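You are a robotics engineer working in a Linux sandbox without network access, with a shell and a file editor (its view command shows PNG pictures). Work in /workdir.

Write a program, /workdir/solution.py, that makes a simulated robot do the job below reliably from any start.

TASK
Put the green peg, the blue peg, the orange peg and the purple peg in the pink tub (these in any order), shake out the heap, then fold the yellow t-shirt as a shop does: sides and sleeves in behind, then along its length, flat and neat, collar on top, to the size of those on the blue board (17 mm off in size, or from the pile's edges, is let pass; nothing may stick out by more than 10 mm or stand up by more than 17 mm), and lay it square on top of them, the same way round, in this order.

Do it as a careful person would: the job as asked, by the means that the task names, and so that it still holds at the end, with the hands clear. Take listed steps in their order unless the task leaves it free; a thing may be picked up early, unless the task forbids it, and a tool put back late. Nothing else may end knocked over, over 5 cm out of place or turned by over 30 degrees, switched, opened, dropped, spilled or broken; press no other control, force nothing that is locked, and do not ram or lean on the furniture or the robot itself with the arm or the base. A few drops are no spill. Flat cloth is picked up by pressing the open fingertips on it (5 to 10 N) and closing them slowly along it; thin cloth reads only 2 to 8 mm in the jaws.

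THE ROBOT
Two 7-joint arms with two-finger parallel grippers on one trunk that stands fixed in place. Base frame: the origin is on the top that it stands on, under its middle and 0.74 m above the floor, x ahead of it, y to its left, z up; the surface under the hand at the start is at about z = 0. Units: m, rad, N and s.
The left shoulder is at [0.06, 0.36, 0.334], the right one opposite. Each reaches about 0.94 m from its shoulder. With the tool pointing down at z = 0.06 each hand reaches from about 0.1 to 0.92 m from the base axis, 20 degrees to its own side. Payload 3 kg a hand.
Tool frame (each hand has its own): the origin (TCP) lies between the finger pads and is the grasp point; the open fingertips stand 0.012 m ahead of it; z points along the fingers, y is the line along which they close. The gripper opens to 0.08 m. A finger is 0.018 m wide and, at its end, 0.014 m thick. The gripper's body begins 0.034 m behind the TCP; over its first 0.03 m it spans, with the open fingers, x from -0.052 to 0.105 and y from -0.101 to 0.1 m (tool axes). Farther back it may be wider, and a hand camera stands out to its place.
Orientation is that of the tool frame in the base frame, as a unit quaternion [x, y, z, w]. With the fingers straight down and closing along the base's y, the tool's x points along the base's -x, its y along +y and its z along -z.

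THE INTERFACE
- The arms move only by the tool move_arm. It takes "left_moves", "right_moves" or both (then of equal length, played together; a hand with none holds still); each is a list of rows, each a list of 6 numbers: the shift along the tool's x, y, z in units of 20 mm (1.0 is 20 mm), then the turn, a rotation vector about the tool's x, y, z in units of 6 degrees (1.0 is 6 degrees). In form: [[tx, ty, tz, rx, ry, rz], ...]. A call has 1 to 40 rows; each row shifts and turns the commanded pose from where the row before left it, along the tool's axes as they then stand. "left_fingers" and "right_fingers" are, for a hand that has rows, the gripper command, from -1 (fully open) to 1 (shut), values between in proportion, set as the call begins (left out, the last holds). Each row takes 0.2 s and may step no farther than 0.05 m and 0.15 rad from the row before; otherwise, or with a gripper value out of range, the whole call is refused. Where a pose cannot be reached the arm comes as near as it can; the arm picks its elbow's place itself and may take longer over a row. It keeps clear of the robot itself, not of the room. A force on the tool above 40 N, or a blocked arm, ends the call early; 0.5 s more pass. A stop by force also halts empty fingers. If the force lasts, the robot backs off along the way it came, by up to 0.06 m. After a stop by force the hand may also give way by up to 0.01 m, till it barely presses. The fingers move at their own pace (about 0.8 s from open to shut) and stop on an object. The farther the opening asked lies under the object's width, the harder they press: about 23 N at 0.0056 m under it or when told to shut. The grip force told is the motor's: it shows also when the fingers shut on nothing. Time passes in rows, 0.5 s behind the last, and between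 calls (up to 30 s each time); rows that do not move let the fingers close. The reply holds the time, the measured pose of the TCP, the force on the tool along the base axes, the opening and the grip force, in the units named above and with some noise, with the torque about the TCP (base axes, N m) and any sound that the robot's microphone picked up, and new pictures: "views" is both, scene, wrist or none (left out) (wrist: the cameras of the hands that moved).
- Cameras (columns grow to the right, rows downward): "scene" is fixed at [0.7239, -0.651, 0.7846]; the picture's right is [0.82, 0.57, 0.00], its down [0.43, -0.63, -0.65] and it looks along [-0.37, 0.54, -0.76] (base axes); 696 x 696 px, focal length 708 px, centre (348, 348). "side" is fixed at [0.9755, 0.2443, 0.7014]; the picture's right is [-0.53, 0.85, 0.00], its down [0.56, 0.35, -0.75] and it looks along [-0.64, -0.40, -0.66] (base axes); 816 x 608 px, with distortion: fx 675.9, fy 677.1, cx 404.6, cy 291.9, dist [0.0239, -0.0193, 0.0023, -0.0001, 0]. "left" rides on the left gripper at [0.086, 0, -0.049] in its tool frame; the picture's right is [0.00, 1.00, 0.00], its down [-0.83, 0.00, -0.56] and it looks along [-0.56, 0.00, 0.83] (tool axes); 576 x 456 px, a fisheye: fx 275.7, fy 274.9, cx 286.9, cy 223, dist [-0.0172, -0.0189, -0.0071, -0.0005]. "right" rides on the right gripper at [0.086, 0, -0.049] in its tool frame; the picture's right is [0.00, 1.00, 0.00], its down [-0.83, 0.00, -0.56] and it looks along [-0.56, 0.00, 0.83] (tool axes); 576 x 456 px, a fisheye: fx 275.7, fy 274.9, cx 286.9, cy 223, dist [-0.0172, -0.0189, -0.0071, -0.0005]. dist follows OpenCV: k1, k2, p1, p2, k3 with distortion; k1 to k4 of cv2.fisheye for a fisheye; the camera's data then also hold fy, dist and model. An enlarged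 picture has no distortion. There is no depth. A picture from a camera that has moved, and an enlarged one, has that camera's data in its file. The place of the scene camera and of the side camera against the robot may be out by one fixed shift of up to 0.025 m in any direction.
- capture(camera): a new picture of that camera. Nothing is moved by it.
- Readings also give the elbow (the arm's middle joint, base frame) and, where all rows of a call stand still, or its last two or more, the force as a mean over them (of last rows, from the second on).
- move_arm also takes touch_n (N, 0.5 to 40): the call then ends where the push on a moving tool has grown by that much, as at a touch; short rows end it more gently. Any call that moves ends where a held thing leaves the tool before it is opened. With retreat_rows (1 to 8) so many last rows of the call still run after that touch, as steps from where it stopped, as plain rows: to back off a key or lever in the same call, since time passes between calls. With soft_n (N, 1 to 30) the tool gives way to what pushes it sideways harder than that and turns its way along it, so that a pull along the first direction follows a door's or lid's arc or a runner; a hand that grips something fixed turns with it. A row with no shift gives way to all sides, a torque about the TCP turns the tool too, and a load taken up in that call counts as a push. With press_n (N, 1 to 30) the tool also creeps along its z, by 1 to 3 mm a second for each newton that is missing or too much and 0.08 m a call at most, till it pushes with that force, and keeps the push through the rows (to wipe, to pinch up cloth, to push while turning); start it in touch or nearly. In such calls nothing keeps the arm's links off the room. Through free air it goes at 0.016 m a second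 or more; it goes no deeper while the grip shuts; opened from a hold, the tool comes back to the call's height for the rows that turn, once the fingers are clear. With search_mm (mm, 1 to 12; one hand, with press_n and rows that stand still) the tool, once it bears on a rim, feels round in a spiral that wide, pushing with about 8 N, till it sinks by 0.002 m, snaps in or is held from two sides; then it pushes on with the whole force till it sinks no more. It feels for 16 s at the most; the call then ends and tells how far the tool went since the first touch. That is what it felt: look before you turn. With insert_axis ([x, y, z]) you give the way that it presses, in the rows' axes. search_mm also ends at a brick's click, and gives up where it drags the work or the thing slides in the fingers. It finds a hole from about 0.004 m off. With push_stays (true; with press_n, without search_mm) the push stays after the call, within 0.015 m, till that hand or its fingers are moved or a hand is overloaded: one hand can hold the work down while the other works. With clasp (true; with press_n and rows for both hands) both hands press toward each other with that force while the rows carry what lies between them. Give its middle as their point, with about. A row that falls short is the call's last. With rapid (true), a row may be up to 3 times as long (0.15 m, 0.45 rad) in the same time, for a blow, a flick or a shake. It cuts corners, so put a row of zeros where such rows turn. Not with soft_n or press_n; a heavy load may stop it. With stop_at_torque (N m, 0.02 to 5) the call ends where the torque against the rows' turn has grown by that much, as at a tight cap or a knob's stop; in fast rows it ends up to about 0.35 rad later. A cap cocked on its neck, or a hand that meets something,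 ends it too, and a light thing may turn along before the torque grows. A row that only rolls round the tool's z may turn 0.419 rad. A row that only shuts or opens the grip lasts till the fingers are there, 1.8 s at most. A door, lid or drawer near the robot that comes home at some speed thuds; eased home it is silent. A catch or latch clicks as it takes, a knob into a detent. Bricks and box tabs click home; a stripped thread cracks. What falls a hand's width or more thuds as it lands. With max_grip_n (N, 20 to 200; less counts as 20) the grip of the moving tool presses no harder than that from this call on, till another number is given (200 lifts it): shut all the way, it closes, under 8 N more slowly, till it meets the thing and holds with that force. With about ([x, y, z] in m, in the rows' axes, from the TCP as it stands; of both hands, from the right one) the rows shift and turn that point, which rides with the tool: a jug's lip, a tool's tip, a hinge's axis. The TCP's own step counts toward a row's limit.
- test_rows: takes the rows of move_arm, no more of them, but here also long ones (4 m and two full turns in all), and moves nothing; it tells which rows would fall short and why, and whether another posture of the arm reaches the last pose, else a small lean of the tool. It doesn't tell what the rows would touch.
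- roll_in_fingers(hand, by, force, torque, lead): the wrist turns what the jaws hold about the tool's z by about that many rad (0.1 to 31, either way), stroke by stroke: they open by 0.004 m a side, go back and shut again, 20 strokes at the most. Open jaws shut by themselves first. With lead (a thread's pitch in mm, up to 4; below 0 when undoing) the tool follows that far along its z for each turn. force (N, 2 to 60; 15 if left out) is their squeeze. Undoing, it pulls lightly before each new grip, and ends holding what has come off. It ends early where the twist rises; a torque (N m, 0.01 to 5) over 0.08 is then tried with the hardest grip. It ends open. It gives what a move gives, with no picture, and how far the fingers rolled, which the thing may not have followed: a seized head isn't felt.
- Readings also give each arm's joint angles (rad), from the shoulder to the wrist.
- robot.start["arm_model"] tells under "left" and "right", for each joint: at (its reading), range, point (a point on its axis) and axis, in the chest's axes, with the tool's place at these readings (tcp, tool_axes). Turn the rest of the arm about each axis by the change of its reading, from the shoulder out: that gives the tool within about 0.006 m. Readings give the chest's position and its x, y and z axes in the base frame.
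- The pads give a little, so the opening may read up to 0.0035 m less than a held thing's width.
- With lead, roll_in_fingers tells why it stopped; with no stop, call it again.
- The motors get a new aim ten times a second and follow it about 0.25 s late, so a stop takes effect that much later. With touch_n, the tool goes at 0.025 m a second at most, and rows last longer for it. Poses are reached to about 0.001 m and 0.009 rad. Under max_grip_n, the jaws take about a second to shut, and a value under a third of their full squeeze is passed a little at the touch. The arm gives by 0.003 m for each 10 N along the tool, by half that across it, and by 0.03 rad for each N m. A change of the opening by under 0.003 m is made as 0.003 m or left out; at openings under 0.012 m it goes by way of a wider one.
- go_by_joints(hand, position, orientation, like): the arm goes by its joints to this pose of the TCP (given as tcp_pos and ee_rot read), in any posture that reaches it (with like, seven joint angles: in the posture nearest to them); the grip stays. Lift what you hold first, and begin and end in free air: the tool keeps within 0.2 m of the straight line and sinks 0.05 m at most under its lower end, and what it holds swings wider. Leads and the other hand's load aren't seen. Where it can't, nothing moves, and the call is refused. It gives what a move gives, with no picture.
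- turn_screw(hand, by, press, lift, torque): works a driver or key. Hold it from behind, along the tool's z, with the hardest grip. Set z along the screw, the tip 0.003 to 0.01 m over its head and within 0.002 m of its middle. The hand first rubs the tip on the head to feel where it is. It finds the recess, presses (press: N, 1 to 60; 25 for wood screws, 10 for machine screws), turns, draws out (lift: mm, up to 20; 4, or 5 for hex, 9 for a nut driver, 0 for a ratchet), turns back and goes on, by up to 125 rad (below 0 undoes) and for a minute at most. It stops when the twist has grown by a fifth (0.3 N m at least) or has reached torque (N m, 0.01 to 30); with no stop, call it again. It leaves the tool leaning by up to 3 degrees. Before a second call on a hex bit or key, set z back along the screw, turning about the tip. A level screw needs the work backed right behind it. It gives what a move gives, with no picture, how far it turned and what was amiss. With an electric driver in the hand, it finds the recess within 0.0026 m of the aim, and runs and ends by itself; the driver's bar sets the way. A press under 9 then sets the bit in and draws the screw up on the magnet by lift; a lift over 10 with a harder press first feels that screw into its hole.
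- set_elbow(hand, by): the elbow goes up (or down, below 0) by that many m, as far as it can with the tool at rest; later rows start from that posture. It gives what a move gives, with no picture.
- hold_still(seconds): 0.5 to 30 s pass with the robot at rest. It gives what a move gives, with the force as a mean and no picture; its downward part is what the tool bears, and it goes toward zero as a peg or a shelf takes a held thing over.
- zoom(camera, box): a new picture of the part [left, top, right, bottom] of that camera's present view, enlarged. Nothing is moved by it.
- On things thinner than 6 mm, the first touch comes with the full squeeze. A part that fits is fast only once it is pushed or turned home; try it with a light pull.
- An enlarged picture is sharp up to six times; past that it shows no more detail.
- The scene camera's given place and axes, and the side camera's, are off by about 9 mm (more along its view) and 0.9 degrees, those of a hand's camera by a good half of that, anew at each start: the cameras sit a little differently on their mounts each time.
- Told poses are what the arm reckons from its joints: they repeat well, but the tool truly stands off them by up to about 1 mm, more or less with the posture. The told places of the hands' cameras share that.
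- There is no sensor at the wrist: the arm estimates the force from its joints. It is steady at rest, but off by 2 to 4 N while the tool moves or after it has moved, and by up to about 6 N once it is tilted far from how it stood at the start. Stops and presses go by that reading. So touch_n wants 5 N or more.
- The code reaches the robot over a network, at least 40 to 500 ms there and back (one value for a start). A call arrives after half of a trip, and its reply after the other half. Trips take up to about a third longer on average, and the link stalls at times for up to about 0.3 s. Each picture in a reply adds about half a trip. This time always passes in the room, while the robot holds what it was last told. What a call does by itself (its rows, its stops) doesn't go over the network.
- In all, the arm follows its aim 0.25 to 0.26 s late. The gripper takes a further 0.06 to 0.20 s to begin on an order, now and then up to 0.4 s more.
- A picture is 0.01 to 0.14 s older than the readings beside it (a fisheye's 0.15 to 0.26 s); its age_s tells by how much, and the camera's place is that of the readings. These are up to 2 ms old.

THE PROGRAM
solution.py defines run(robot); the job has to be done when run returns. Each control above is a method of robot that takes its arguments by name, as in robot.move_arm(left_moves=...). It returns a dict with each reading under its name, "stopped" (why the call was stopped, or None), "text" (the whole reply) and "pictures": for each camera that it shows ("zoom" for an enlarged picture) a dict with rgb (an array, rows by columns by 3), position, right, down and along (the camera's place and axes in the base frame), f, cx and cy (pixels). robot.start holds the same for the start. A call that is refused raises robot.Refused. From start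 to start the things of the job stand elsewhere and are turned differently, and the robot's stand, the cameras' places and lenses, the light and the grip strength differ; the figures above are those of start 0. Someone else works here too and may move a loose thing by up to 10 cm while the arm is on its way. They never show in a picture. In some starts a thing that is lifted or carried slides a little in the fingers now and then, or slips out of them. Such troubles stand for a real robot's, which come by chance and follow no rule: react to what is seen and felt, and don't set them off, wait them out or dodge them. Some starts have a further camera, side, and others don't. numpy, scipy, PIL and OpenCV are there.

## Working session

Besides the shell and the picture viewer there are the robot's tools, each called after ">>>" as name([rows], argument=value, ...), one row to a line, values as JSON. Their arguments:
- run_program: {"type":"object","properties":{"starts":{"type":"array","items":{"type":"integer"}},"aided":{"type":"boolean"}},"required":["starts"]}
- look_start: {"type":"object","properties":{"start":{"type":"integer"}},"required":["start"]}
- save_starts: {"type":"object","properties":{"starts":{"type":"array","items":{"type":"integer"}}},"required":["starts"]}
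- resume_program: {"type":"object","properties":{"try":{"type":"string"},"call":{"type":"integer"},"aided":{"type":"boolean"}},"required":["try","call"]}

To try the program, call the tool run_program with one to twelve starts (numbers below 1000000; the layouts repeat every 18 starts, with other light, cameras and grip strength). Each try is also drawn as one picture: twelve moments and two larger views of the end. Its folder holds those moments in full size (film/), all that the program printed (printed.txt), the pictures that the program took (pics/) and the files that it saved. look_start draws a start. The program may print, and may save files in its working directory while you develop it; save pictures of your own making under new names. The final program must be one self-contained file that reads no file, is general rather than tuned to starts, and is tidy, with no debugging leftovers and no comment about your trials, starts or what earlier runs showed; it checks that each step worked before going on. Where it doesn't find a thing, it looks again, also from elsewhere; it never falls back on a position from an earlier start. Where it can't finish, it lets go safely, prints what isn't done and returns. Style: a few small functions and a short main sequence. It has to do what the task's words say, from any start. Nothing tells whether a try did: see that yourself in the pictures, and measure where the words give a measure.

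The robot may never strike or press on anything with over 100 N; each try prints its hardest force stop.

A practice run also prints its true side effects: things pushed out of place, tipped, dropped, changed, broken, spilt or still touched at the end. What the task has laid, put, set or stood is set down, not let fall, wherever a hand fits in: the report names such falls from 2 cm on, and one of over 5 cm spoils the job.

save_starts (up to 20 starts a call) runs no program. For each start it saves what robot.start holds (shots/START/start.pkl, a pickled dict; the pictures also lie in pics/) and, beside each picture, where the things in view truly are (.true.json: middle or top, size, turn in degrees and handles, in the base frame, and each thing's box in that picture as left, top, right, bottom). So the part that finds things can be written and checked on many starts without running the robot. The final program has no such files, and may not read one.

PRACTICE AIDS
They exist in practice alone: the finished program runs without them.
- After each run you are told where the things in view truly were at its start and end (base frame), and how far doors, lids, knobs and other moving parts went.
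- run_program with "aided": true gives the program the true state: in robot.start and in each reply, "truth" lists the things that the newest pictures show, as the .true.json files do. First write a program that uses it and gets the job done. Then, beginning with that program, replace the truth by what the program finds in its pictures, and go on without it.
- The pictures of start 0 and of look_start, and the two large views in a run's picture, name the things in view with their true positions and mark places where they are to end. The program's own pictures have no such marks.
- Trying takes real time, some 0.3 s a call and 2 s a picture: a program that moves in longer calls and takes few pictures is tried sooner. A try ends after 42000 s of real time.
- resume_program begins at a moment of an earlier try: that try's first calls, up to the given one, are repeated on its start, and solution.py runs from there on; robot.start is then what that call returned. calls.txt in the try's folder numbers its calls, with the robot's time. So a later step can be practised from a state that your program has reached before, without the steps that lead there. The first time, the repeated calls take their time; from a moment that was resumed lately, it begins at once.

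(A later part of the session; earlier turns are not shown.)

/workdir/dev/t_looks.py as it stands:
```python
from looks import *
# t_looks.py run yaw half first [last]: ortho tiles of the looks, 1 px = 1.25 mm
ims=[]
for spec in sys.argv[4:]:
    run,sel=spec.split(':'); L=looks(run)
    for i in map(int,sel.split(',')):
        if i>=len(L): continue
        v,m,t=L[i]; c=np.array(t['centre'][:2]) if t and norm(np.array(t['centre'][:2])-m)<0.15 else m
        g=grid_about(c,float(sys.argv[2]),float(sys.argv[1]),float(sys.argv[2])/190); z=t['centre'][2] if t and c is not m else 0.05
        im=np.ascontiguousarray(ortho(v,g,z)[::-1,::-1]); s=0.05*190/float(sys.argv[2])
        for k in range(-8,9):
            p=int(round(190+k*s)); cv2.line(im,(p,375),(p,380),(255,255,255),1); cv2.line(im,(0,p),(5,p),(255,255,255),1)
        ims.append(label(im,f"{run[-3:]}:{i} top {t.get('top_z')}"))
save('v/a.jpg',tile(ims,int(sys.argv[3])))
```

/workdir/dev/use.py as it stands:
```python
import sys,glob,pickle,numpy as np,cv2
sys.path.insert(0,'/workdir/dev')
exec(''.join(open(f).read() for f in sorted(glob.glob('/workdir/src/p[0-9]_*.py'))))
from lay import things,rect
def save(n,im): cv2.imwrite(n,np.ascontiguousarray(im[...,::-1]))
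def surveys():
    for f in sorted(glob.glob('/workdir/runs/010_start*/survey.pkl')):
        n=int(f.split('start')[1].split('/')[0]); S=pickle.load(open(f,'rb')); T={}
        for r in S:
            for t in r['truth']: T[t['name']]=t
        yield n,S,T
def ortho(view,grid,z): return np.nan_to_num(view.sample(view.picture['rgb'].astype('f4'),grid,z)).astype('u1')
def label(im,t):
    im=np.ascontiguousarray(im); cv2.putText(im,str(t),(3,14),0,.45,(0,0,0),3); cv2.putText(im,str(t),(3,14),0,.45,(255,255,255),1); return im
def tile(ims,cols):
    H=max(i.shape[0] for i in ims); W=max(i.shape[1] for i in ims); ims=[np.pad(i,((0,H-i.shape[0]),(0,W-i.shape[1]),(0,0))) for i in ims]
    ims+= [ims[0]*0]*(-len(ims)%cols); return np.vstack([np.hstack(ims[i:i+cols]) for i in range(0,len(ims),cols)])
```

```bash
cd /workdir/dev; cat looks.py; ls ../runs/012_start153/ ../runs/012_start153/pics | head -80; python3 t_looks.py 45 0.28 4 012_start153:0,1,2,3,4,5,7,8; grep -n "SHIRT\|PLAN" ../runs/012_start153/log.txt | cut -c1-420 | tail -32
```

```text
from use import *
def load_look(f):
    pic,hand,q,err,tc,middle,truth=pickle.load(open(f,'rb')); e=Eyes(); e.error=err; e.table_colour=tc
    return View(e,hand,pic,Rotation.from_quat(q)),middle,truth
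def looks(run): return [load_look(f) for f in sorted(glob.glob(f'/workdir/runs/{run}/look*.pkl'))]
../runs/012_start153/:
calls.txt
film
film.png
log.txt
look058.pkl
look070.pkl
look086.pkl
look099.pkl
look111.pkl
look123.pkl
look135.pkl
look137.pkl
look149.pkl
pics
printed.txt
solution.py

../runs/012_start153/pics:
000_left.json
000_left.png
000_right.json
000_right.png
000_scene.json
000_scene.png
000_side.json
000_side.png
001_left.json
001_left.png
001_right.json
001_right.png
002_left.json
002_left.png
002_right.json
002_right.png
004_left.json
004_left.png
004_right.json
004_right.png
005_left.json
005_left.png
005_right.json
005_right.png
007_left.json
007_left.png
007_right.json
007_right.png
008_left.json
008_left.png
008_right.json
008_right.png
015_right.json
015_right.png
016_right.json
016_right.png
018_right.json
018_right.png
024_left.json
024_left.png
024_right.json
024_right.png
031_right.json
031_right.png
033_right.json
033_right.png
034_right.json
034_right.png
041_left.json
041_left.png
041_right.json
041_right.png
047_right.json
047_right.png
049_right.json
049_right.png
050_right.json
050_right.png
056_left.json
056_left.png
056_right.json
127:      SHIRT {'centre': [0.242, -0.226, 0.234], 'corners': [[0.405, -0.308, 0.127], [0.104, -0.098, 0.117], [0.085, -0.142, 0.107], [0.345, -0.344, 0.098]], 'top_z': 0.47, 'own_corners': [[0.354, -0.33, 0.457], [0.123, -0.135, 0.453], [0.09, -0.136, 0.115], [0.392, -0.302, 0.131]], 'lies_open': 0.15, 'neck': [0.26, -0.207, 0.031]}
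129:      SHIRT {'centre': [0.387, -0.065, 0.005], 'corners': [[0.64, 0.007, 0.012], [0.403, 0.2, 0.007], [0.152, -0.041, 0.005], [0.418, -0.287, 0.011]], 'top_z': 0.038, 'own_corners': [[0.64, 0.007, 0.012], [0.403, 0.2, 0.007], [0.167, -0.034, 0.03], [0.455, -0.219, 0.01]], 'lies_open': 0.92, 'neck': [0.264, -0.221, 0.002]}
134:      SHIRT {'centre': [0.387, -0.065, 0.005], 'corners': [[0.646, 0.019, 0.01], [0.401, 0.202, 0.012], [0.152, -0.041, 0.005], [0.418, -0.287, 0.011]], 'top_z': 0.038, 'own_corners': [[0.642, 0.014, 0.003], [0.408, 0.198, 0.007], [0.167, -0.035, 0.03], [0.455, -0.219, 0.01]], 'lies_open': 0.92, 'neck': [0.264, -0.221, 0.002]}
137:      SHIRT {'centre': [0.387, -0.065, 0.005], 'corners': [[0.646, 0.019, 0.01], [0.401, 0.202, 0.012], [0.152, -0.041, 0.005], [0.418, -0.287, 0.011]], 'top_z': 0.038, 'own_corners': [[0.642, 0.014, 0.003], [0.408, 0.198, 0.007], [0.167, -0.035, 0.03], [0.455, -0.219, 0.01]], 'lies_open': 0.92, 'neck': [0.264, -0.221, 0.002]}
141:   PLAN lack 0.000
146:      SHIRT {'centre': [0.383, -0.063, 0.006], 'corners': [[0.639, 0.022, 0.008], [0.423, 0.187, 0.017], [0.158, -0.03, 0.006], [0.407, -0.284, 0.009]], 'top_z': 0.044, 'own_corners': [[0.637, 0.014, 0.002], [0.427, 0.184, 0.007], [0.17, -0.023, 0.027], [0.453, -0.219, 0.01]], 'lies_open': 0.89, 'neck': [0.253, -0.213, 0.002]}
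148:      SHIRT {'centre': [0.379, -0.061, 0.005], 'corners': [[0.634, 0.024, 0.009], [0.427, 0.183, 0.016], [0.146, -0.007, 0.014], [0.397, -0.279, 0.008]], 'top_z': 0.026, 'own_corners': [[0.635, 0.015, 0.004], [0.431, 0.18, 0.007], [0.155, -0.018, 0.011], [0.45, -0.218, 0.01]], 'lies_open': 0.88, 'neck': [0.245, -0.206, 0.002]}
150:      SHIRT {'centre': [0.45, -0.118, 0.06], 'corners': [[0.637, 0.02, 0.013], [0.571, 0.076, 0.112], [0.295, -0.267, 0.022], [0.399, -0.28, 0.009]], 'top_z': 0.167, 'own_corners': [[0.636, 0.013, 0.006], [0.571, 0.065, 0.11], [0.353, -0.181, 0.022], [0.45, -0.218, 0.01]], 'lies_open': 0.32, 'neck': [0.314, -0.261, 0.073]}
152:      SHIRT {'centre': [0.405, -0.083, 0.008], 'corners': [[0.636, 0.02, 0.013], [0.471, 0.158, 0.005], [0.218, -0.203, 0.004], [0.399, -0.28, 0.009]], 'top_z': 0.035, 'own_corners': [[0.636, 0.013, 0.006], [0.479, 0.129, 0.004], [0.335, -0.172, 0.001], [0.45, -0.218, 0.01]], 'lies_open': 0.67, 'neck': [0.266, -0.224, 0.002]}
157:      SHIRT {'centre': [0.402, -0.081, 0.008], 'corners': [[0.634, 0.022, 0.011], [0.434, 0.175, 0.007], [0.202, -0.152, 0.014], [0.399, -0.28, 0.009]], 'top_z': 0.029, 'own_corners': [[0.635, 0.014, 0.005], [0.467, 0.134, 0.008], [0.335, -0.172, 0.001], [0.45, -0.218, 0.01]], 'lies_open': 0.7, 'neck': [0.259, -0.217, 0.002]}
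160:      SHIRT {'centre': [0.402, -0.081, 0.008], 'corners': [[0.634, 0.022, 0.011], [0.434, 0.175, 0.007], [0.202, -0.152, 0.014], [0.399, -0.28, 0.009]], 'top_z': 0.029, 'own_corners': [[0.635, 0.014, 0.005], [0.467, 0.134, 0.008], [0.335, -0.172, 0.001], [0.45, -0.218, 0.01]], 'lies_open': 0.7, 'neck': [0.259, -0.217, 0.002]}
164:   PLAN lack -0.000
169:      SHIRT {'centre': [0.402, -0.081, 0.008], 'corners': [[0.627, 0.022, 0.004], [0.442, 0.172, 0.011], [0.202, -0.152, 0.014], [0.404, -0.276, 0.003]], 'top_z': 0.028, 'own_corners': [[0.627, 0.022, 0.004], [0.469, 0.133, 0.008], [0.335, -0.172, 0.001], [0.448, -0.218, 0.01]], 'lies_open': 0.69, 'neck': [0.259, -0.218, 0.002]}
171:      SHIRT {'centre': [0.404, -0.082, 0.008], 'corners': [[0.624, 0.03, 0.005], [0.452, 0.169, 0.002], [0.207, -0.156, 0.02], [0.405, -0.266, 0.001]], 'top_z': 0.031, 'own_corners': [[0.624, 0.03, 0.005], [0.474, 0.131, 0.008], [0.335, -0.172, 0.001], [0.444, -0.216, 0.011]], 'lies_open': 0.67, 'neck': [0.27, -0.228, 0.002]}
173:      SHIRT {'centre': [0.33, -0.032, 0.054], 'corners': [[0.484, 0.123, 0.004], [0.432, 0.182, 0.002], [0.186, -0.181, 0.123], [0.349, -0.175, 0.004]], 'top_z': 0.162, 'own_corners': [[0.445, 0.15, 0.078], [0.472, 0.131, 0.008], [0.335, -0.173, 0.001], [0.283, -0.153, 0.031]], 'lies_open': 0.27, 'neck': [0.204, -0.176, 0.07]}
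175:      SHIRT {'centre': [0.365, -0.059, 0.014], 'corners': [[0.558, 0.085, 0.023], [0.438, 0.176, 0.012], [0.204, -0.19, 0.007], [0.28, -0.256, 0.008]], 'top_z': 0.045, 'own_corners': [[0.494, 0.109, 0.01], [0.472, 0.129, 0.009], [0.336, -0.174, 0.001], [0.304, -0.16, 0.016]], 'lies_open': 0.45, 'neck': [0.248, -0.221, 0.002]}
180:      SHIRT {'centre': [0.364, -0.059, 0.013], 'corners': [[0.563, 0.078, 0.002], [0.438, 0.176, 0.012], [0.204, -0.19, 0.007], [0.331, -0.252, 0.009]], 'top_z': 0.045, 'own_corners': [[0.489, 0.11, 0.007], [0.472, 0.129, 0.008], [0.336, -0.174, 0.001], [0.304, -0.16, 0.017]], 'lies_open': 0.45, 'neck': [0.249, -0.221, 0.002]}
183:      SHIRT {'centre': [0.364, -0.059, 0.013], 'corners': [[0.563, 0.078, 0.002], [0.438, 0.176, 0.012], [0.204, -0.19, 0.007], [0.331, -0.252, 0.009]], 'top_z': 0.045, 'own_corners': [[0.489, 0.11, 0.007], [0.472, 0.129, 0.008], [0.336, -0.174, 0.001], [0.304, -0.16, 0.017]], 'lies_open': 0.45, 'neck': [0.249, -0.221, 0.002]}
187:   PLAN lack -0.000
193:      SHIRT {'centre': [0.365, -0.055, 0.012], 'corners': [[0.551, 0.064, 0.004], [0.425, 0.164, 0.002], [0.21, -0.174, 0.009], [0.344, -0.238, 0.009]], 'top_z': 0.043, 'own_corners': [[0.478, 0.096, 0.009], [0.459, 0.122, 0.009], [0.337, -0.165, 0.001], [0.309, -0.146, 0.018]], 'lies_open': 0.42, 'neck': [0.253, -0.204, 0.003]}
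195:      SHIRT {'centre': [0.212, -0.254, 0.161], 'corners': [[0.221, -0.157, 0.075], [0.114, -0.209, 0.096], [0.198, -0.33, 0.051], [0.299, -0.294, 0.204]], 'top_z': 0.271, 'own_corners': [[0.259, -0.237, 0.071], [0.181, -0.213, 0.049], [0.217, -0.26, 0.099], [0.197, -0.283, 0.104]], 'lies_open': 0.14, 'neck': [0.16, -0.296, 0.053]}
197:      SHIRT {'centre': [0.317, -0.108, 0.021], 'corners': [[0.441, -0.095, 0.023], [0.315, -0.006, 0.014], [0.181, -0.115, 0.023], [0.336, -0.234, 0.015]], 'top_z': 0.053, 'own_corners': [[0.32, -0.155, 0.002], [0.233, -0.126, 0.003], [0.295, -0.15, 0.009], [0.28, -0.165, 0.016]], 'lies_open': 0.26, 'neck': [0.224, -0.198, 0.004]}
202:      SHIRT {'centre': [0.316, -0.108, 0.021], 'corners': [[0.445, -0.092, 0.02], [0.326, 0.002, 0.018], [0.18, -0.111, 0.022], [0.333, -0.236, 0.013]], 'top_z': 0.055, 'own_corners': [[0.319, -0.155, 0.002], [0.232, -0.124, 0.003], [0.293, -0.15, 0.008], [0.277, -0.165, 0.013]], 'lies_open': 0.27, 'neck': [0.22, -0.196, 0.003]}
205:      SHIRT {'centre': [0.316, -0.108, 0.021], 'corners': [[0.445, -0.092, 0.02], [0.326, 0.002, 0.018], [0.18, -0.111, 0.022], [0.333, -0.236, 0.013]], 'top_z': 0.055, 'own_corners': [[0.319, -0.155, 0.002], [0.232, -0.124, 0.003], [0.293, -0.15, 0.008], [0.277, -0.165, 0.013]], 'lies_open': 0.27, 'neck': [0.22, -0.196, 0.003]}
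207:      SHIRT {'centre': [0.316, -0.108, 0.021], 'corners': [[0.445, -0.092, 0.02], [0.326, 0.002, 0.018], [0.18, -0.111, 0.022], [0.333, -0.236, 0.013]], 'top_z': 0.055, 'own_corners': [[0.319, -0.155, 0.002], [0.232, -0.124, 0.003], [0.293, -0.15, 0.008], [0.277, -0.165, 0.013]], 'lies_open': 0.27, 'neck': [0.22, -0.196, 0.003]}
210:      SHIRT {'centre': [0.316, -0.108, 0.021], 'corners': [[0.445, -0.092, 0.02], [0.326, 0.002, 0.018], [0.18, -0.111, 0.022], [0.333, -0.236, 0.013]], 'top_z': 0.055, 'own_corners': [[0.319, -0.155, 0.002], [0.232, -0.124, 0.003], [0.293, -0.15, 0.008], [0.277, -0.165, 0.013]], 'lies_open': 0.27, 'neck': [0.22, -0.196, 0.003]}
214:   PLAN lack -0.000
219:      SHIRT {'centre': [0.318, -0.106, 0.019], 'corners': [[0.44, -0.087, 0.023], [0.326, 0.004, 0.018], [0.185, -0.113, 0.027], [0.334, -0.231, 0.017]], 'top_z': 0.05, 'own_corners': [[0.319, -0.155, 0.002], [0.234, -0.126, 0.003], [0.295, -0.149, 0.009], [0.279, -0.161, 0.016]], 'lies_open': 0.26, 'neck': [0.223, -0.192, 0.008]}
221:      SHIRT {'centre': [0.159, 0.191, 0.179], 'corners': [[0.221, 0.268, 0.097], [0.084, 0.248, 0.103], [0.081, 0.147, 0.086], [0.191, 0.106, 0.1]], 'top_z': 0.296, 'own_corners': [[0.186, 0.186, 0.102], [0.182, 0.243, 0.064], [0.161, 0.183, 0.109], [0.137, 0.178, 0.102]], 'lies_open': 0.15, 'neck': [0.081, 0.147, 0.086]}
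223:      SHIRT {'centre': [0.252, 0.281, 0.072], 'corners': [[0.374, 0.302, 0.058], [0.272, 0.387, 0.066], [0.125, 0.282, 0.067], [0.268, 0.15, 0.053]], 'top_z': 0.11, 'own_corners': [[0.227, 0.224, 0.053], [0.174, 0.26, 0.053], [0.216, 0.237, 0.056], [0.208, 0.224, 0.071]], 'lies_open': 0.24, 'neck': [0.168, 0.194, 0.077]}
228:      SHIRT {'centre': [0.251, 0.28, 0.072], 'corners': [[0.374, 0.301, 0.058], [0.269, 0.387, 0.067], [0.124, 0.281, 0.064], [0.268, 0.15, 0.052]], 'top_z': 0.111, 'own_corners': [[0.227, 0.224, 0.052], [0.174, 0.26, 0.053], [0.216, 0.236, 0.055], [0.208, 0.223, 0.07]], 'lies_open': 0.25, 'neck': [0.167, 0.193, 0.075]}
231:      SHIRT {'centre': [0.251, 0.28, 0.072], 'corners': [[0.374, 0.301, 0.058], [0.269, 0.387, 0.067], [0.124, 0.281, 0.064], [0.268, 0.15, 0.052]], 'top_z': 0.111, 'own_corners': [[0.227, 0.224, 0.052], [0.174, 0.26, 0.053], [0.216, 0.236, 0.055], [0.208, 0.223, 0.07]], 'lies_open': 0.25, 'neck': [0.167, 0.193, 0.075]}
```

View /workdir/dev/v/a.jpg

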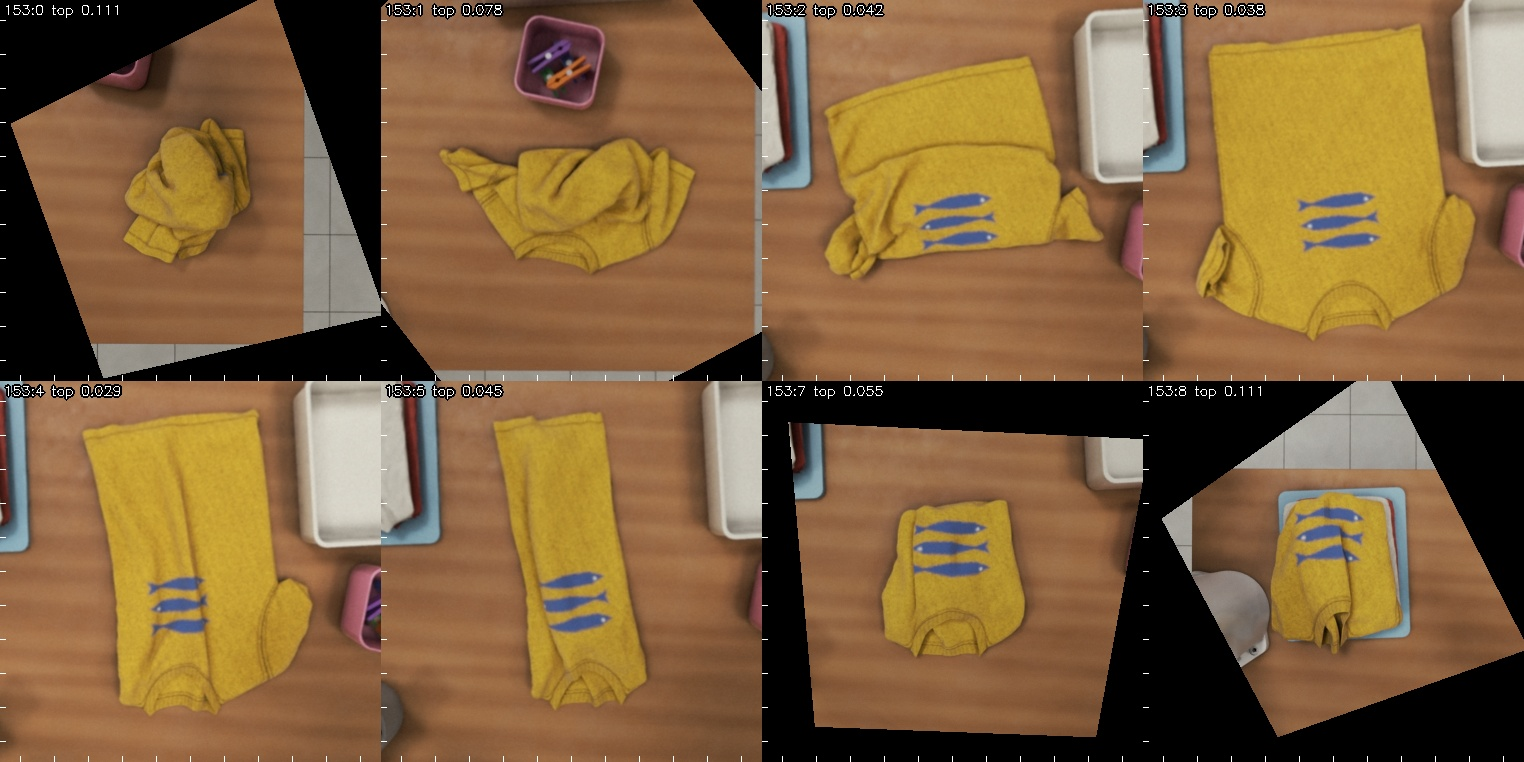

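```bash
cd /workdir; sed -n 138,200p runs/012_start153/log.txt | grep -v SHIRT | cut -c1-520; cat runs/012_start153/printed.txt | tail -5
```

```text
100 move_arm approach/go/travel/play t=283.1 real=3535  | l19 [0.4551, 0.1577, 0.1153] [-128, 0, 0] F[-1.0, -1.4, -0.6] g0.0548 0.0 el[0.17, 0.3, 0.64] | r19 [0.2039, -0.1465, 0.1148] [52, 15, 0] F[0.0, -0.9, -0.5] g0.0548 0.1 el[0.04, -0.34, 0.66]
101 test_rows pinch/plan_logged/approach/shortfall t=None real=3537 
       ['every row is in reach']
   PLAN lack 0.000
       left [[0.454, 0.158, 0.114, -128, 0, 0], [0.454, 0.158, 0.014, -128, 0, 0], [0.466, 0.149, 0.06, -128, 0, 0], [0.578, 0.06, 0.16, -128, 0, 0], [0.5, 0.122, 0.06, -128, 0, 0], [0.473, 0.143, 0.026, -128, 0, -5], [0.438, 0.171, 0.026, -128, 0, -5], [0.438, 0.171, 0.12, -128, 0, 0]]
       right [[0.206, -0.146, 0.114, 52, 15, 0], [0.206, -0.146, 0.014, 52, 5, 0], [0.218, -0.155, 0.06, 52, 10, 0], [0.33, -0.244, 0.16, 52, 5, 0], [0.252, -0.182, 0.06, 52, 10, 0], [0.225, -0.161, 0.026, 52, 5, -25], [0.19, -0.133, 0.026, 52, 0, -25], [0.19, -0.133, 0.12, 52, 10, -10]]
102 move_arm fold_first_side/pinch/follow/play t=286.9 real=3561  | l5 [0.4539, 0.1582, 0.0145] [-128, 0, 0] F[0.5, -0.7, 7.5] g0.0548 0.2 el[0.24, 0.26, 0.59] | r5 [0.2073, -0.1456, 0.0153] [52, 5, 0] F[-0.4, -1.0, 5.5] g0.0548 0.0 el[-0.07, -0.16, 0.56]
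103 move_arm fold_first_side/pinch/shut/play t=289.0 real=3607  | l2 [0.4546, 0.1585, 0.0145] [-128, 0, 0] F[-1.2, 0.9, 5.8] g0.0126 1.1 el[0.24, 0.26, 0.59] | r2 [0.2079, -0.1461, 0.0153] [51, 5, 0] F[-0.1, -1.3, 9.5] g0.0233 0.3 el[-0.07, -0.16, 0.56]
104 move_arm fold_first_side/pinch/shut/play t=291.1 real=3658  | l2 [0.4548, 0.158, 0.0146] [-128, 0, 0] F[1.1, -1.6, 6.8] g0.0025 27.1 el[0.24, 0.26, 0.59] | r2 [0.2074, -0.1456, 0.0156] [51, 5, 0] F[-0.1, 0.1, 6.6] g0.0036 27.5 el[-0.07, -0.16, 0.56]
105 move_arm fold_first_side/lay_snapped/follow/play t=293.7 real=3721  | l7 [0.5772, 0.0597, 0.158] [-129, 0, 0] F[-0.4, 0.1, -2.3] g0.0025 27.4 el[0.22, 0.26, 0.6] | r7 [0.3304, -0.2435, 0.1576] [52, 6, 0] F[-0.4, -0.5, -1.0] g0.0034 27.3 el[-0.07, -0.2, 0.59]
106 move_arm lay_snapped/lay_down/follow/play t=296.6 real=3788  | l8 [0.4723, 0.1423, 0.0258] [-128, 0, -5] F[1.1, -0.8, -0.8] g0.0025 27.3 el[0.24, 0.25, 0.58] | r8 [0.2246, -0.1602, 0.026] [52, 5, -25] F[-0.2, -1.4, 0.3] g0.0034 27.5 el[-0.14, -0.18, 0.52]
107 move_arm lay_snapped/lay_down/follow/play t=298.4 real=3835  | l1 [0.473, 0.1431, 0.0258] [-128, 0, -5] F[1.1, -0.6, -0.4] g0.0155 0.1 el[0.24, 0.25, 0.59] | r1 [0.2252, -0.1609, 0.026] [52, 5, -25] F[-1.0, -1.0, -0.7] g0.0164 0.0 el[-0.14, -0.18, 0.52]
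108 move_arm lay_snapped/lay_down/follow/play t=300.0 real=3866  | l4 [0.4378, 0.172, 0.026] [-129, 0, -5] F[-0.1, -0.8, 0.1] g0.0155 0.2 el[0.23, 0.27, 0.6] | r4 [0.1898, -0.1332, 0.0262] [51, 0, -25] F[0.2, -3.5, -1.8] g0.0164 0.0 el[-0.16, -0.21, 0.52]
109 move_arm lay_snapped/lay_down/follow/play t=301.6 real=3884  | l4 [0.4369, 0.1705, 0.1195] [-129, 0, 0] F[0.7, -0.2, -1.5] g0.0155 0.0 el[0.15, 0.31, 0.64] | r4 [0.1901, -0.1334, 0.1198] [52, 9, -10] F[-0.3, -2.1, -1.3] g0.0164 0.1 el[-0.14, -0.3, 0.59]
110 move_arm look/go/travel/play t=306.1 real=3903  | l19 [0.2993, 0.6596, 0.3203] [0, 0, 0] F[0.2, 0.5, 0.2] g0.0155 0.1 el[-0.05, 0.35, 0.64] | r19 [0.4723, 0.0203, 0.4211] [42, 22, 0] F[-0.4, -1.0, -1.8] g0.0164 0.1 el[0.12, -0.16, 0.59]
111 zoom do_shirt/look_saved/look t=None real=3906 
       ['1.32 times; it has an f, cx and cy of its own']
112 move_arm approach/go/travel/play t=312.6 real=3927  | l20 [0.5717, 0.0617, 0.1145] [-128, 0, 0] F[0.2, 0.0, -0.8] g0.0546 0.0 el[0.25, 0.26, 0.58] | r20 [0.343, -0.2491, 0.1125] [52, 0, 0] F[-1.3, -0.5, 0.9] g0.0554 0.0 el[0.04, -0.28, 0.65]
113 test_rows pinch/plan_logged/approach/shortfall t=None real=3929 
       ['every row is in reach']
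   PLAN lack -0.000
       left [[0.571, 0.062, 0.114, -128, 0, 0], [0.571, 0.062, 0.014, -128, 0, 0], [0.559, 0.071, 0.06, -128, 0, 0], [0.446, 0.159, 0.16, -128, 0, 0], [0.525, 0.098, 0.06, -128, 0, 0], [0.552, 0.077, 0.026, -128, -15, -15], [0.588, 0.049, 0.026, -128, -15, -15], [0.588, 0.049, 0.12, -128, 0, 0]]
       right [[0.345, -0.251, 0.114, 52, 0, 0], [0.345, -0.251, 0.014, 52, 0, 0], [0.333, -0.242, 0.06, 52, 0, 0], [0.219, -0.154, 0.16, 52, 10, 10], [0.298, -0.215, 0.06, 52, 5, 0], [0.325, -0.236, 0.026, 52, 0, 25], [0.361, -0.263, 0.026, 52, 0, 25], [0.361, -0.263, 0.12, 52, 0, 0]]
114 move_arm fold_second_side/pinch/follow/play t=315.6 real=3955  | l5 [0.5724, 0.0614, 0.0144] [-128, 0, 0] F[1.0, 0.9, 2.5] g0.0546 0.0 el[0.29, 0.24, 0.53] | r5 [0.3445, -0.2504, 0.0147] [52, 0, 0] F[-0.9, -0.9, 5.0] g0.0554 0.0 el[0.09, -0.12, 0.55]
115 move_arm fold_second_side/pinch/shut/play t=317.0 real=3990  | l2 [0.5727, 0.0617, 0.0139] [-128, 0, 0] F[1.4, 0.2, 4.0] g0.03 0.7 el[0.29, 0.24, 0.53] | r2 [0.3454, -0.2506, 0.0146] [52, 0, 0] F[-1.4, -0.2, 13.7] g0.0325 1.5 el[0.09, -0.12, 0.56]
116 move_arm fold_second_side/pinch/shut/play t=318.6 real=4028  | l2 [0.5727, 0.0615, 0.0139] [-128, 0, 0] F[1.7, 0.2, 3.5] g0.0025 29.6 el[0.29, 0.24, 0.53] | r2 [0.3452, -0.2503, 0.0147] [52, 0, 1] F[1.1, -3.0, 11.1] g0.0036 36.0 el[0.09, -0.12, 0.56]
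117 move_arm fold_second_side/lay_snapped/follow/play t=322.0 real=4093  | l7 [0.4462, 0.159, 0.1592] [-128, 0, 0] F[1.5, 0.2, -1.4] g0.0025 26.5 el[0.13, 0.32, 0.65] | r7 [0.2181, -0.1539, 0.1569] [52, 10, 10] F[0.8, -0.3, -0.6] g0.0036 26.9 el[-0.14, -0.27, 0.57]
118 move_arm lay_snapped/lay_down/follow/play t=324.9 real=4146  | l8 [0.5523, 0.0768, 0.0267] [-128, -15, -15] F[-1.0, 0.9, 0.4] g0.0025 26.7 el[0.31, 0.27, 0.52] | r8 [0.3248, -0.2358, 0.0256] [52, 0, 25] F[0.1, -0.5, 0.0] g0.0036 27.2 el[0.14, -0.16, 0.58]
119 move_arm lay_snapped/lay_down/follow/play t=326.8 real=4183  | l1 [0.5525, 0.0767, 0.026] [-128, -15, -15] F[0.1, 0.5, 0.0] g0.0166 0.0 el[0.31, 0.27, 0.52] | r1 [0.3253, -0.2363, 0.0259] [52, 0, 25] F[0.7, -1.0, 0.4] g0.0155 0.1 el[0.14, -0.16, 0.58]
120 move_arm lay_snapped/lay_down/follow/play t=328.3 real=4204  | l4 [0.5871, 0.0501, 0.0249] [-127, -15, -15] F[0.2, -0.2, -0.3] g0.0166 0.1 el[0.33, 0.26, 0.49] | r4 [0.3606, -0.2639, 0.0256] [52, 0, 25] F[-0.4, -0.7, 0.1] g0.0155 0.1 el[0.16, -0.15, 0.56]
121 move_arm lay_snapped/lay_down/follow/play t=330.3 real=4209  | l5 [0.5872, 0.0491, 0.1208] [-128, 0, 0] F[-0.8, 0.5, -1.2] g0.0166 0.0 el[0.25, 0.26, 0.58] | r5 [0.361, -0.2627, 0.1207] [52, 0, 0] F[-0.9, -1.9, -0.7] g0.0155 0.0 el[-0.01, -0.17, 0.59]
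122 move_arm look/go/travel/play t=335.1 real=4226  | l20 [0.2983, 0.6595, 0.3202] [0, 0, 0] F[0.0, 0.9, -1.2] g0.0166 0.1 el[-0.05, 0.35, 0.64] | r20 [0.4707, 0.0193, 0.4223] [43, 22, 0] F[1.5, -2.0, -0.5] g0.0155 0.1 el[0.11, -0.13, 0.56]
123 zoom do_shirt/look_saved/look t=None real=4230 
       ['1.30 times; it has an f, cx and cy of its own']
124 move_arm approach/go/travel/play t=343.1 real=4262  | l21 [0.3268, -0.0077, 0.1271] [-36, -22, 0] F[0.9, -0.7, -0.1] g0.0405 0.1 el[0.19, 0.32, 0.63] | r21 [0.4269, -0.0789, 0.1267] [144, -22, 0] F[-0.6, -1.9, 0.1] g0.0395 0.0 el[0.13, -0.2, 0.61]
125 test_rows pinch/plan_logged/approach/shortfall t=None real=4264 
       ['every row is in reach']
   PLAN lack -0.000
       left [[0.33, -0.007, 0.126, -36, -22, 0], [0.33, -0.007, 0.026, -36, -22, 0], [0.321, -0.02, 0.06, -36, -22, 0], [0.179, -0.216, 0.265, -36, -22, -30], [0.239, -0.133, 0.162, -36, -27, 0], [0.308, -0.037, 0.06, -36, -27, 0], [0.326, -0.013, 0.03, -36, -27, -15], [0.352, 0.023, 0.03, -36, -27, -15], [0.352, 0.023, 0.12, -36, -22, 0]]
       right [[0.428, -0.078, 0.126, 144, -22, 0], [0.428, -0.078, 0.026, 144, -22, 0], [0.419, -0.09, 0.06, 144, -22, 0], [0.277, -0.286, 0.265, 144, -17, 0], [0.337, -0.203, 0.162, 144, -17, 0], [0.406, -0.108, 0.06, 144, -17, 0], [0.424, -0.084, 0.03, 144, -22, 25], [0.45, -0.047, 0.03, 144, -22, 25], [0.45, -0.047, 0.12, 144, -22, 0]]
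126 move_arm fold_length/pinch/follow/play t=345.2 real=4292  | l5 [0.3298, -0.0078, 0.0284] [-36, -22, 0] F[1.1, 1.4, 1.5] g0.0405 0.1 el[0.3, 0.31, 0.55] | r5 [0.4275, -0.0788, 0.0289] [144, -22, 0] F[0.3, -1.3, -0.5] g0.0395 0.0 el[0.16, -0.13, 0.55]
127 move_arm do_shirt/fold_length/pinch/play t=347.6 real=4381  | l8 [0.3337, -0.0106, 0.0169] [-36, -22, 0] F[1.8, 0.6, 6.0] g0.0403 0.1 el[0.31, 0.31, 0.54] | r8 [0.4236, -0.0754, 0.0169] [144, -22, 0] F[2.2, -2.4, 5.9] g0.0395 0.0 el[0.16, -0.13, 0.54]
128 move_arm fold_length/pinch/shut/play t=350.9 real=4459  | l2 [0.3346, -0.0109, 0.0164] [-36, -22, 0] F[-2.6, 10.1, 38.2] g0.004 27.7 el[0.31, 0.31, 0.54] | r2 [0.4235, -0.0747, 0.0167] [144, -22, 0] F[0.3, -2.2, 8.8] g0.0034 23.0 el[0.15, -0.13, 0.54]
129 move_arm fold_length/lay_snapped/follow/play t=355.4 real=4544  | l10 [0.1813, -0.2168, 0.2614] [-35, -22, -30] F[0.9, -0.7, 0.3] g0.0038 26.4 el[0.25, 0.3, 0.59] | r10 [0.278, -0.2867, 0.2628] [145, -17, 0] F[1.2, -1.7, -0.9] g0.0034 21.8 el[-0.07, -0.58, 0.53]
130 move_arm lay_snapped/lay_down/follow/play t=360.2 real=4651  | l12 [0.3255, -0.0142, 0.0303] [-36, -27, -15] F[1.2, 0.9, 0.9] g0.0038 26.1 el[0.34, 0.37, 0.51] | r12 [0.425, -0.0852, 0.029] [144, -22, 25] F[2.0, -1.5, -1.0] g0.0034 21.8 el[0.32, -0.33, 0.53]
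131 move_arm lay_snapped/lay_down/follow/play t=362.1 real=4691  | l1 [0.3257, -0.0128, 0.0304] [-36, -27, -15] F[1.1, -0.3, 2.6] g0.0216 0.1 el[0.34, 0.37, 0.51] | r1 [0.4228, -0.0843, 0.03] [145, -22, 25] F[1.7, -1.4, -0.4] g0.0225 0.1 el[0.32, -0.33, 0.53]
132 move_arm lay_snapped/lay_down/follow/play t=363.6 real=4727  | l4 [0.3517, 0.0227, 0.0295] [-36, -27, -15] F[0.3, 1.8, -0.3] g0.0216 0.1 el[0.34, 0.42, 0.49] | r4 [0.4501, -0.0465, 0.0297] [144, -22, 25] F[1.4, -1.3, -1.2] g0.0225 0.1 el[0.33, -0.31, 0.51]
133 move_arm lay_snapped/lay_down/follow/play t=365.4 real=4736  | l5 [0.3519, 0.0238, 0.1203] [-36, -22, 0] F[-0.1, 1.5, 0.0] g0.0216 0.1 el[0.24, 0.38, 0.61] | r5 [0.4509, -0.0479, 0.12] [144, -22, 0] F[-1.5, -0.1, -1.2] g0.0225 0.1 el[0.26, -0.36, 0.59]
calls 149 real 5609
```

View /workdir/runs/012_start153/film.png

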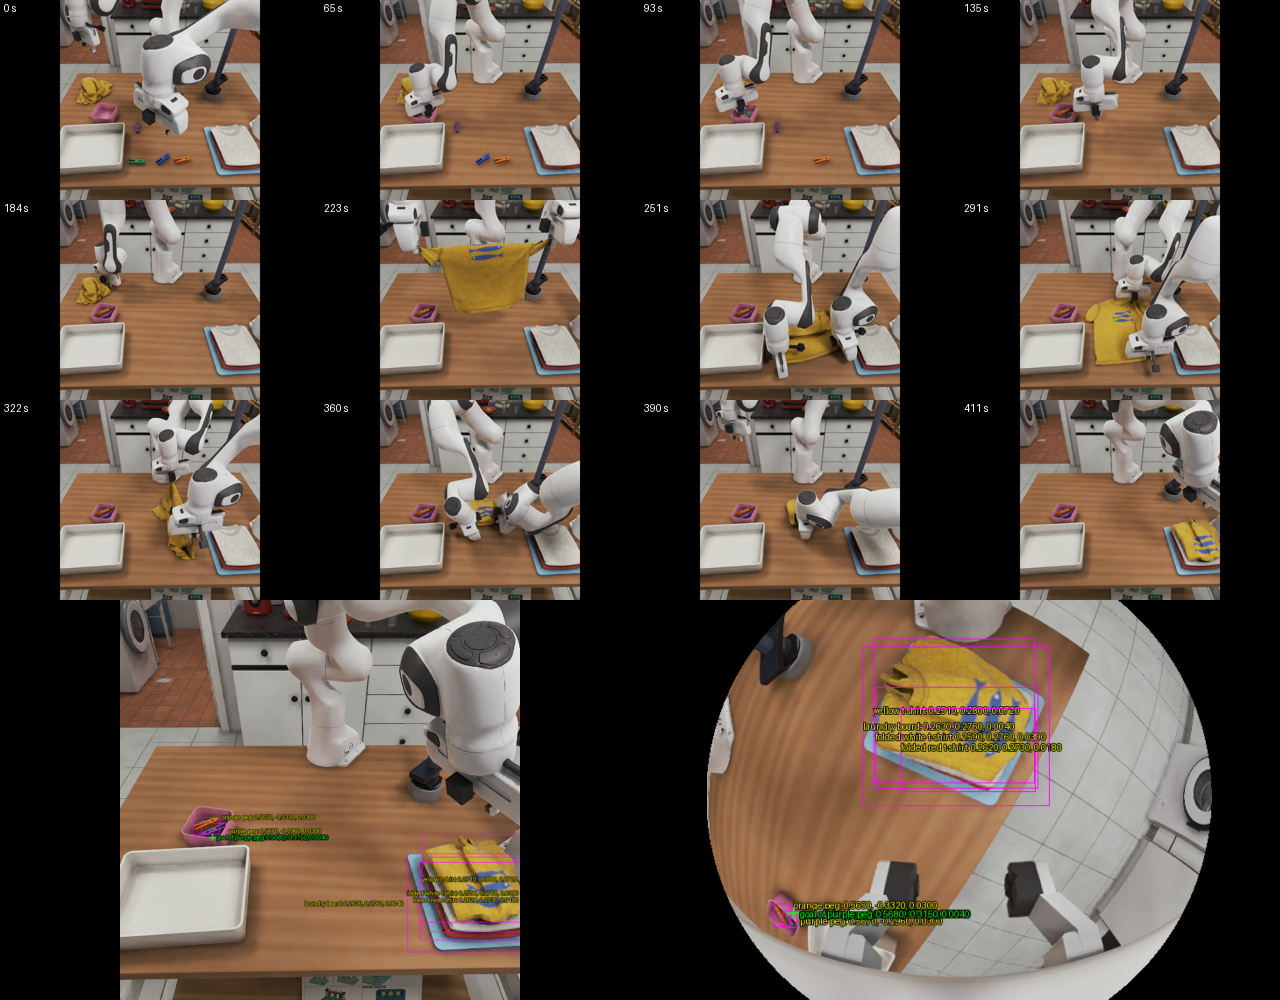

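```bash
cd /workdir; for r in runs/011_* runs/012_*; do echo "== $r: $(tail -2 $r/printed.txt | tr '\n' ' ' | cut -c1-200)"; grep "pinch/shut\|pinch/play" $r/log.txt | sed -E 's/ move_arm//; s/el\[[^]]*\]//g; s/real=[0-9]*//; s/\[(-?[0-9.]+), (-?[0-9.]+), (0\.[0-9]+)\] \[-?[0-9]+, /z\3 [/g; s/\/pinch\/shut\/play//' | cut -c1-230; done
```

```text
== runs/011_start126: STOP 30 Trouble('the tub has gone from its place') ['put_pegs_away', 'put_peg'] calls 30 real 432 
== runs/011_start127: STOP 57 Trouble('a move fell short: stopped in row 13 (right hand): the force on the tool passed its limit at 60 N (the readings are from after the stop); the commanded pose is now the measured one') 
== runs/011_start128: STOP 57 Trouble('a move fell short: stopped in row 13 (right hand): the force on the tool passed its limit at 52 N (the readings are from after the stop); the commanded pose is now the measured one') 
== runs/011_start132: STOP 16 Trouble('the tub has gone from its place') ['put_pegs_away', 'put_peg'] calls 16 real 277 
== runs/011_start133: STOP 57 Trouble('a move fell short: stopped in row 13 (right hand): the force on the tool passed its limit at 45 N (the readings are from after the stop); the commanded pose is now the measured one') 
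== runs/011_start135: STOP 95 Trouble('a move fell short: out of reach') ['do_shirt', 'fold_length', 'fold_under', 'pinch', 'go', 'travel', 'play'] calls 95 real 2435 
== runs/012_start144: STOP 62 Trouble('a move was stopped: stopped in row 2 (right hand): the force on the tool passed its limit at 49 N (the readings are from after the stop); the commanded pose is now the measured one') 
62 pull_out t=162.6  stopped in row 2 (right hand): the force on the tool passed its limit at 49 N (the readings are from after the stop); the commanded pose is now the measured one | r2 z0.0146 [0, 0] F[-1.1, 0.0, 3.9] g0.0041 33
== runs/012_start146: STOP 93 Trouble("the cloth isn't in the fingers") ['do_shirt', 'lay_flat', 'shake', 'check_hold'] calls 93 real 3109 
62 pull_out t=171.3   | r2 z0.015 [0, 0] F[-1.8, -3.3, 13.6] g0.011 0.8 
63 pull_out t=173.2   | r2 z0.0151 [0, 0] F[0.8, -2.6, 9.1] g0.0052 20.7 
74 spread t=196.4   | l2 z0.0139 [0, 0] F[0.0, -0.9, 2.3] g0.0238 0.4  | r2 z0.0149 [0, 0] F[-2.6, -3.5, 6.7] g0.0229 1.0 
75 spread t=198.4   | l2 z0.0139 [0, 0] F[0.2, -0.2, 2.6] g0.0049 21.4  | r2 z0.0149 [0, 0] F[-0.3, -2.6, 7.6] g0.0038 21.0 
90 lay_flat t=238.4   | l2 z0.0153 [5, 0] F[0.6, -1.2, 5.2] g0.0043 2.6  | r2 z0.015 [0, 0] F[-2.2, -1.9, 9.0] g0.0043 2.4 
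91 lay_flat t=239.8   | l2 z0.0154 [5, 0] F[1.4, 0.0, 5.4] g0.002 20.4  | r2 z0.0151 [0, 0] F[-0.7, -0.2, 6.7] g0.0017 20.9 
== runs/012_start147: STOP 92 Trouble("the cloth isn't in the fingers") ['do_shirt', 'lay_flat', 'pinch', 'check_hold'] calls 92 real 3039 
62 pull_out t=181.9   | r2 z0.0148 [0, 0] F[1.0, -2.6, 11.8] g0.0049 22.9 
73 spread t=208.4   | l2 z0.0138 [0, 0] F[0.1, 1.4, 3.3] g0.0049 22.8  | r2 z0.0142 [0, 0] F[1.6, -0.4, 6.6] g0.0041 8.5 
74 spread t=210.1   | l2 z0.0138 [0, 0] F[0.3, 1.4, 3.4] g0.0049 23.4  | r2 z0.0142 [0, 0] F[1.9, -0.4, 6.6] g0.0041 8.4 
75 spread t=211.8   | l2 z0.0138 [0, 0] F[0.3, 1.4, 3.6] g0.0049 23.5  | r2 z0.0142 [0, 0] F[1.9, -0.4, 6.6] g0.0041 8.3 
92 lay_flat t=257.0   | l2 z0.0168 [-20, 0] F[-1.6, 1.3, 5.1] g0.0 11.7  | r2 z0.0723 [0, 0] F[1.2, -0.8, 19.7] g0.0 18.1 
== runs/012_start149: STOP 98 Trouble('a place is out of reach') ['do_shirt', 'lay_flat', 'pinch', 'follow', 'play'] calls 98 real 2986 
71 pull_out t=288.2   | l2 z0.016 [15, -1] F[1.5, -0.2, 5.4] g0.0189 0.7 
72 pull_out t=289.6   | l2 z0.016 [15, 0] F[0.9, -0.1, 6.5] g0.0049 28.2 
83 spread t=312.4   | l2 z0.0136 [0, 0] F[0.4, -0.7, 5.2] g0.0086 0.7  | r2 z0.0178 [25, 0] F[-1.1, 0.6, 4.3] g0.0097 0.2 
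84 spread t=314.4   | l2 z0.0138 [0, 0] F[0.2, -0.5, 0.3] g0.0046 32.4  | r2 z0.0169 [25, 0] F[1.1, 2.4, 7.4] g0.0035 31.3 
== runs/012_start150: STOP 114 Trouble('there is no room for the hands') ['do_shirt', 'lay_flat', 'pinch', 'plan_logged', 'approach'] calls 114 real 3586 
85 pull_out t=341.6   | r2 z0.0151 [0, 0] F[-0.4, -0.4, 8.1] g0.0044 24.9 
96 spread t=368.9   | l2 z0.0122 [0, 0] F[-0.3, -0.8, 2.2] g0.0156 0.1  | r2 z0.0144 [0, 0] F[-4.4, 0.7, 6.3] g0.0172 0.4 
97 spread t=370.9   | l2 z0.0123 [0, 0] F[-0.4, -0.8, 2.3] g0.0044 21.3  | r2 z0.014 [0, 0] F[-2.6, 0.4, 7.4] g0.0036 21.5 
== runs/012_start153: calls 149 real 5609 
62 pull_out t=181.8   | r2 z0.0147 [0, 0] F[0.2, -2.6, 8.2] g0.0229 1.4 
63 pull_out t=183.7   | r2 z0.0149 [0, 0] F[-0.3, -2.7, 10.0] g0.0042 27.5 
74 spread t=207.9   | l2 z0.0136 [0, 0] F[0.7, 1.0, 1.6] g0.0313 0.0  | r2 z0.0143 [0, 1] F[0.0, -0.8, 4.8] g0.0307 0.3 
75 spread t=209.5   | l2 z0.0136 [0, 0] F[1.1, 1.0, 2.5] g0.0046 27.0  | r2 z0.0144 [0, 0] F[-1.1, -1.8, 3.9] g0.0038 25.3 
90 lay_flat t=251.0   | l2 z0.0154 [10, 0] F[0.8, -0.1, 5.4] g0.0019 42.6  | r2 z0.0145 [0, 0] F[-0.5, -1.1, 4.3] g0.0019 22.1 
103 fold_first_side t=289.0   | l2 z0.0145 [0, 0] F[-1.2, 0.9, 5.8] g0.0126 1.1  | r2 z0.0153 [5, 0] F[-0.1, -1.3, 9.5] g0.0233 0.3 
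104 fold_first_side t=291.1   | l2 z0.0146 [0, 0] F[1.1, -1.6, 6.8] g0.0025 27.1  | r2 z0.0156 [5, 0] F[-0.1, 0.1, 6.6] g0.0036 27.5 
115 fold_second_side t=317.0   | l2 z0.0139 [0, 0] F[1.4, 0.2, 4.0] g0.03 0.7  | r2 z0.0146 [0, 0] F[-1.4, -0.2, 13.7] g0.0325 1.5 
116 fold_second_side t=318.6   | l2 z0.0139 [0, 0] F[1.7, 0.2, 3.5] g0.0025 29.6  | r2 z0.0147 [0, 1] F[1.1, -3.0, 11.1] g0.0036 36.0 
127 do_shirt/fold_length/pinch/play t=347.6   | l8 z0.0169 [-22, 0] F[1.8, 0.6, 6.0] g0.0403 0.1  | r8 z0.0169 [-22, 0] F[2.2, -2.4, 5.9] g0.0395 0.0 
128 fold_length t=350.9   | l2 z0.0164 [-22, 0] F[-2.6, 10.1, 38.2] g0.004 27.7  | r2 z0.0167 [-22, 0] F[0.3, -2.2, 8.8] g0.0034 23.0 
141 do_shirt/stack/pinch/play t=387.6   | l8 z0.0234 [0, -22] F[1.2, 2.9, 6.4] g0.0357 0.0 
142 stack t=390.3   | l2 z0.019 [0, -22] F[-0.9, -0.5, 11.5] g0.0032 44.2 
```

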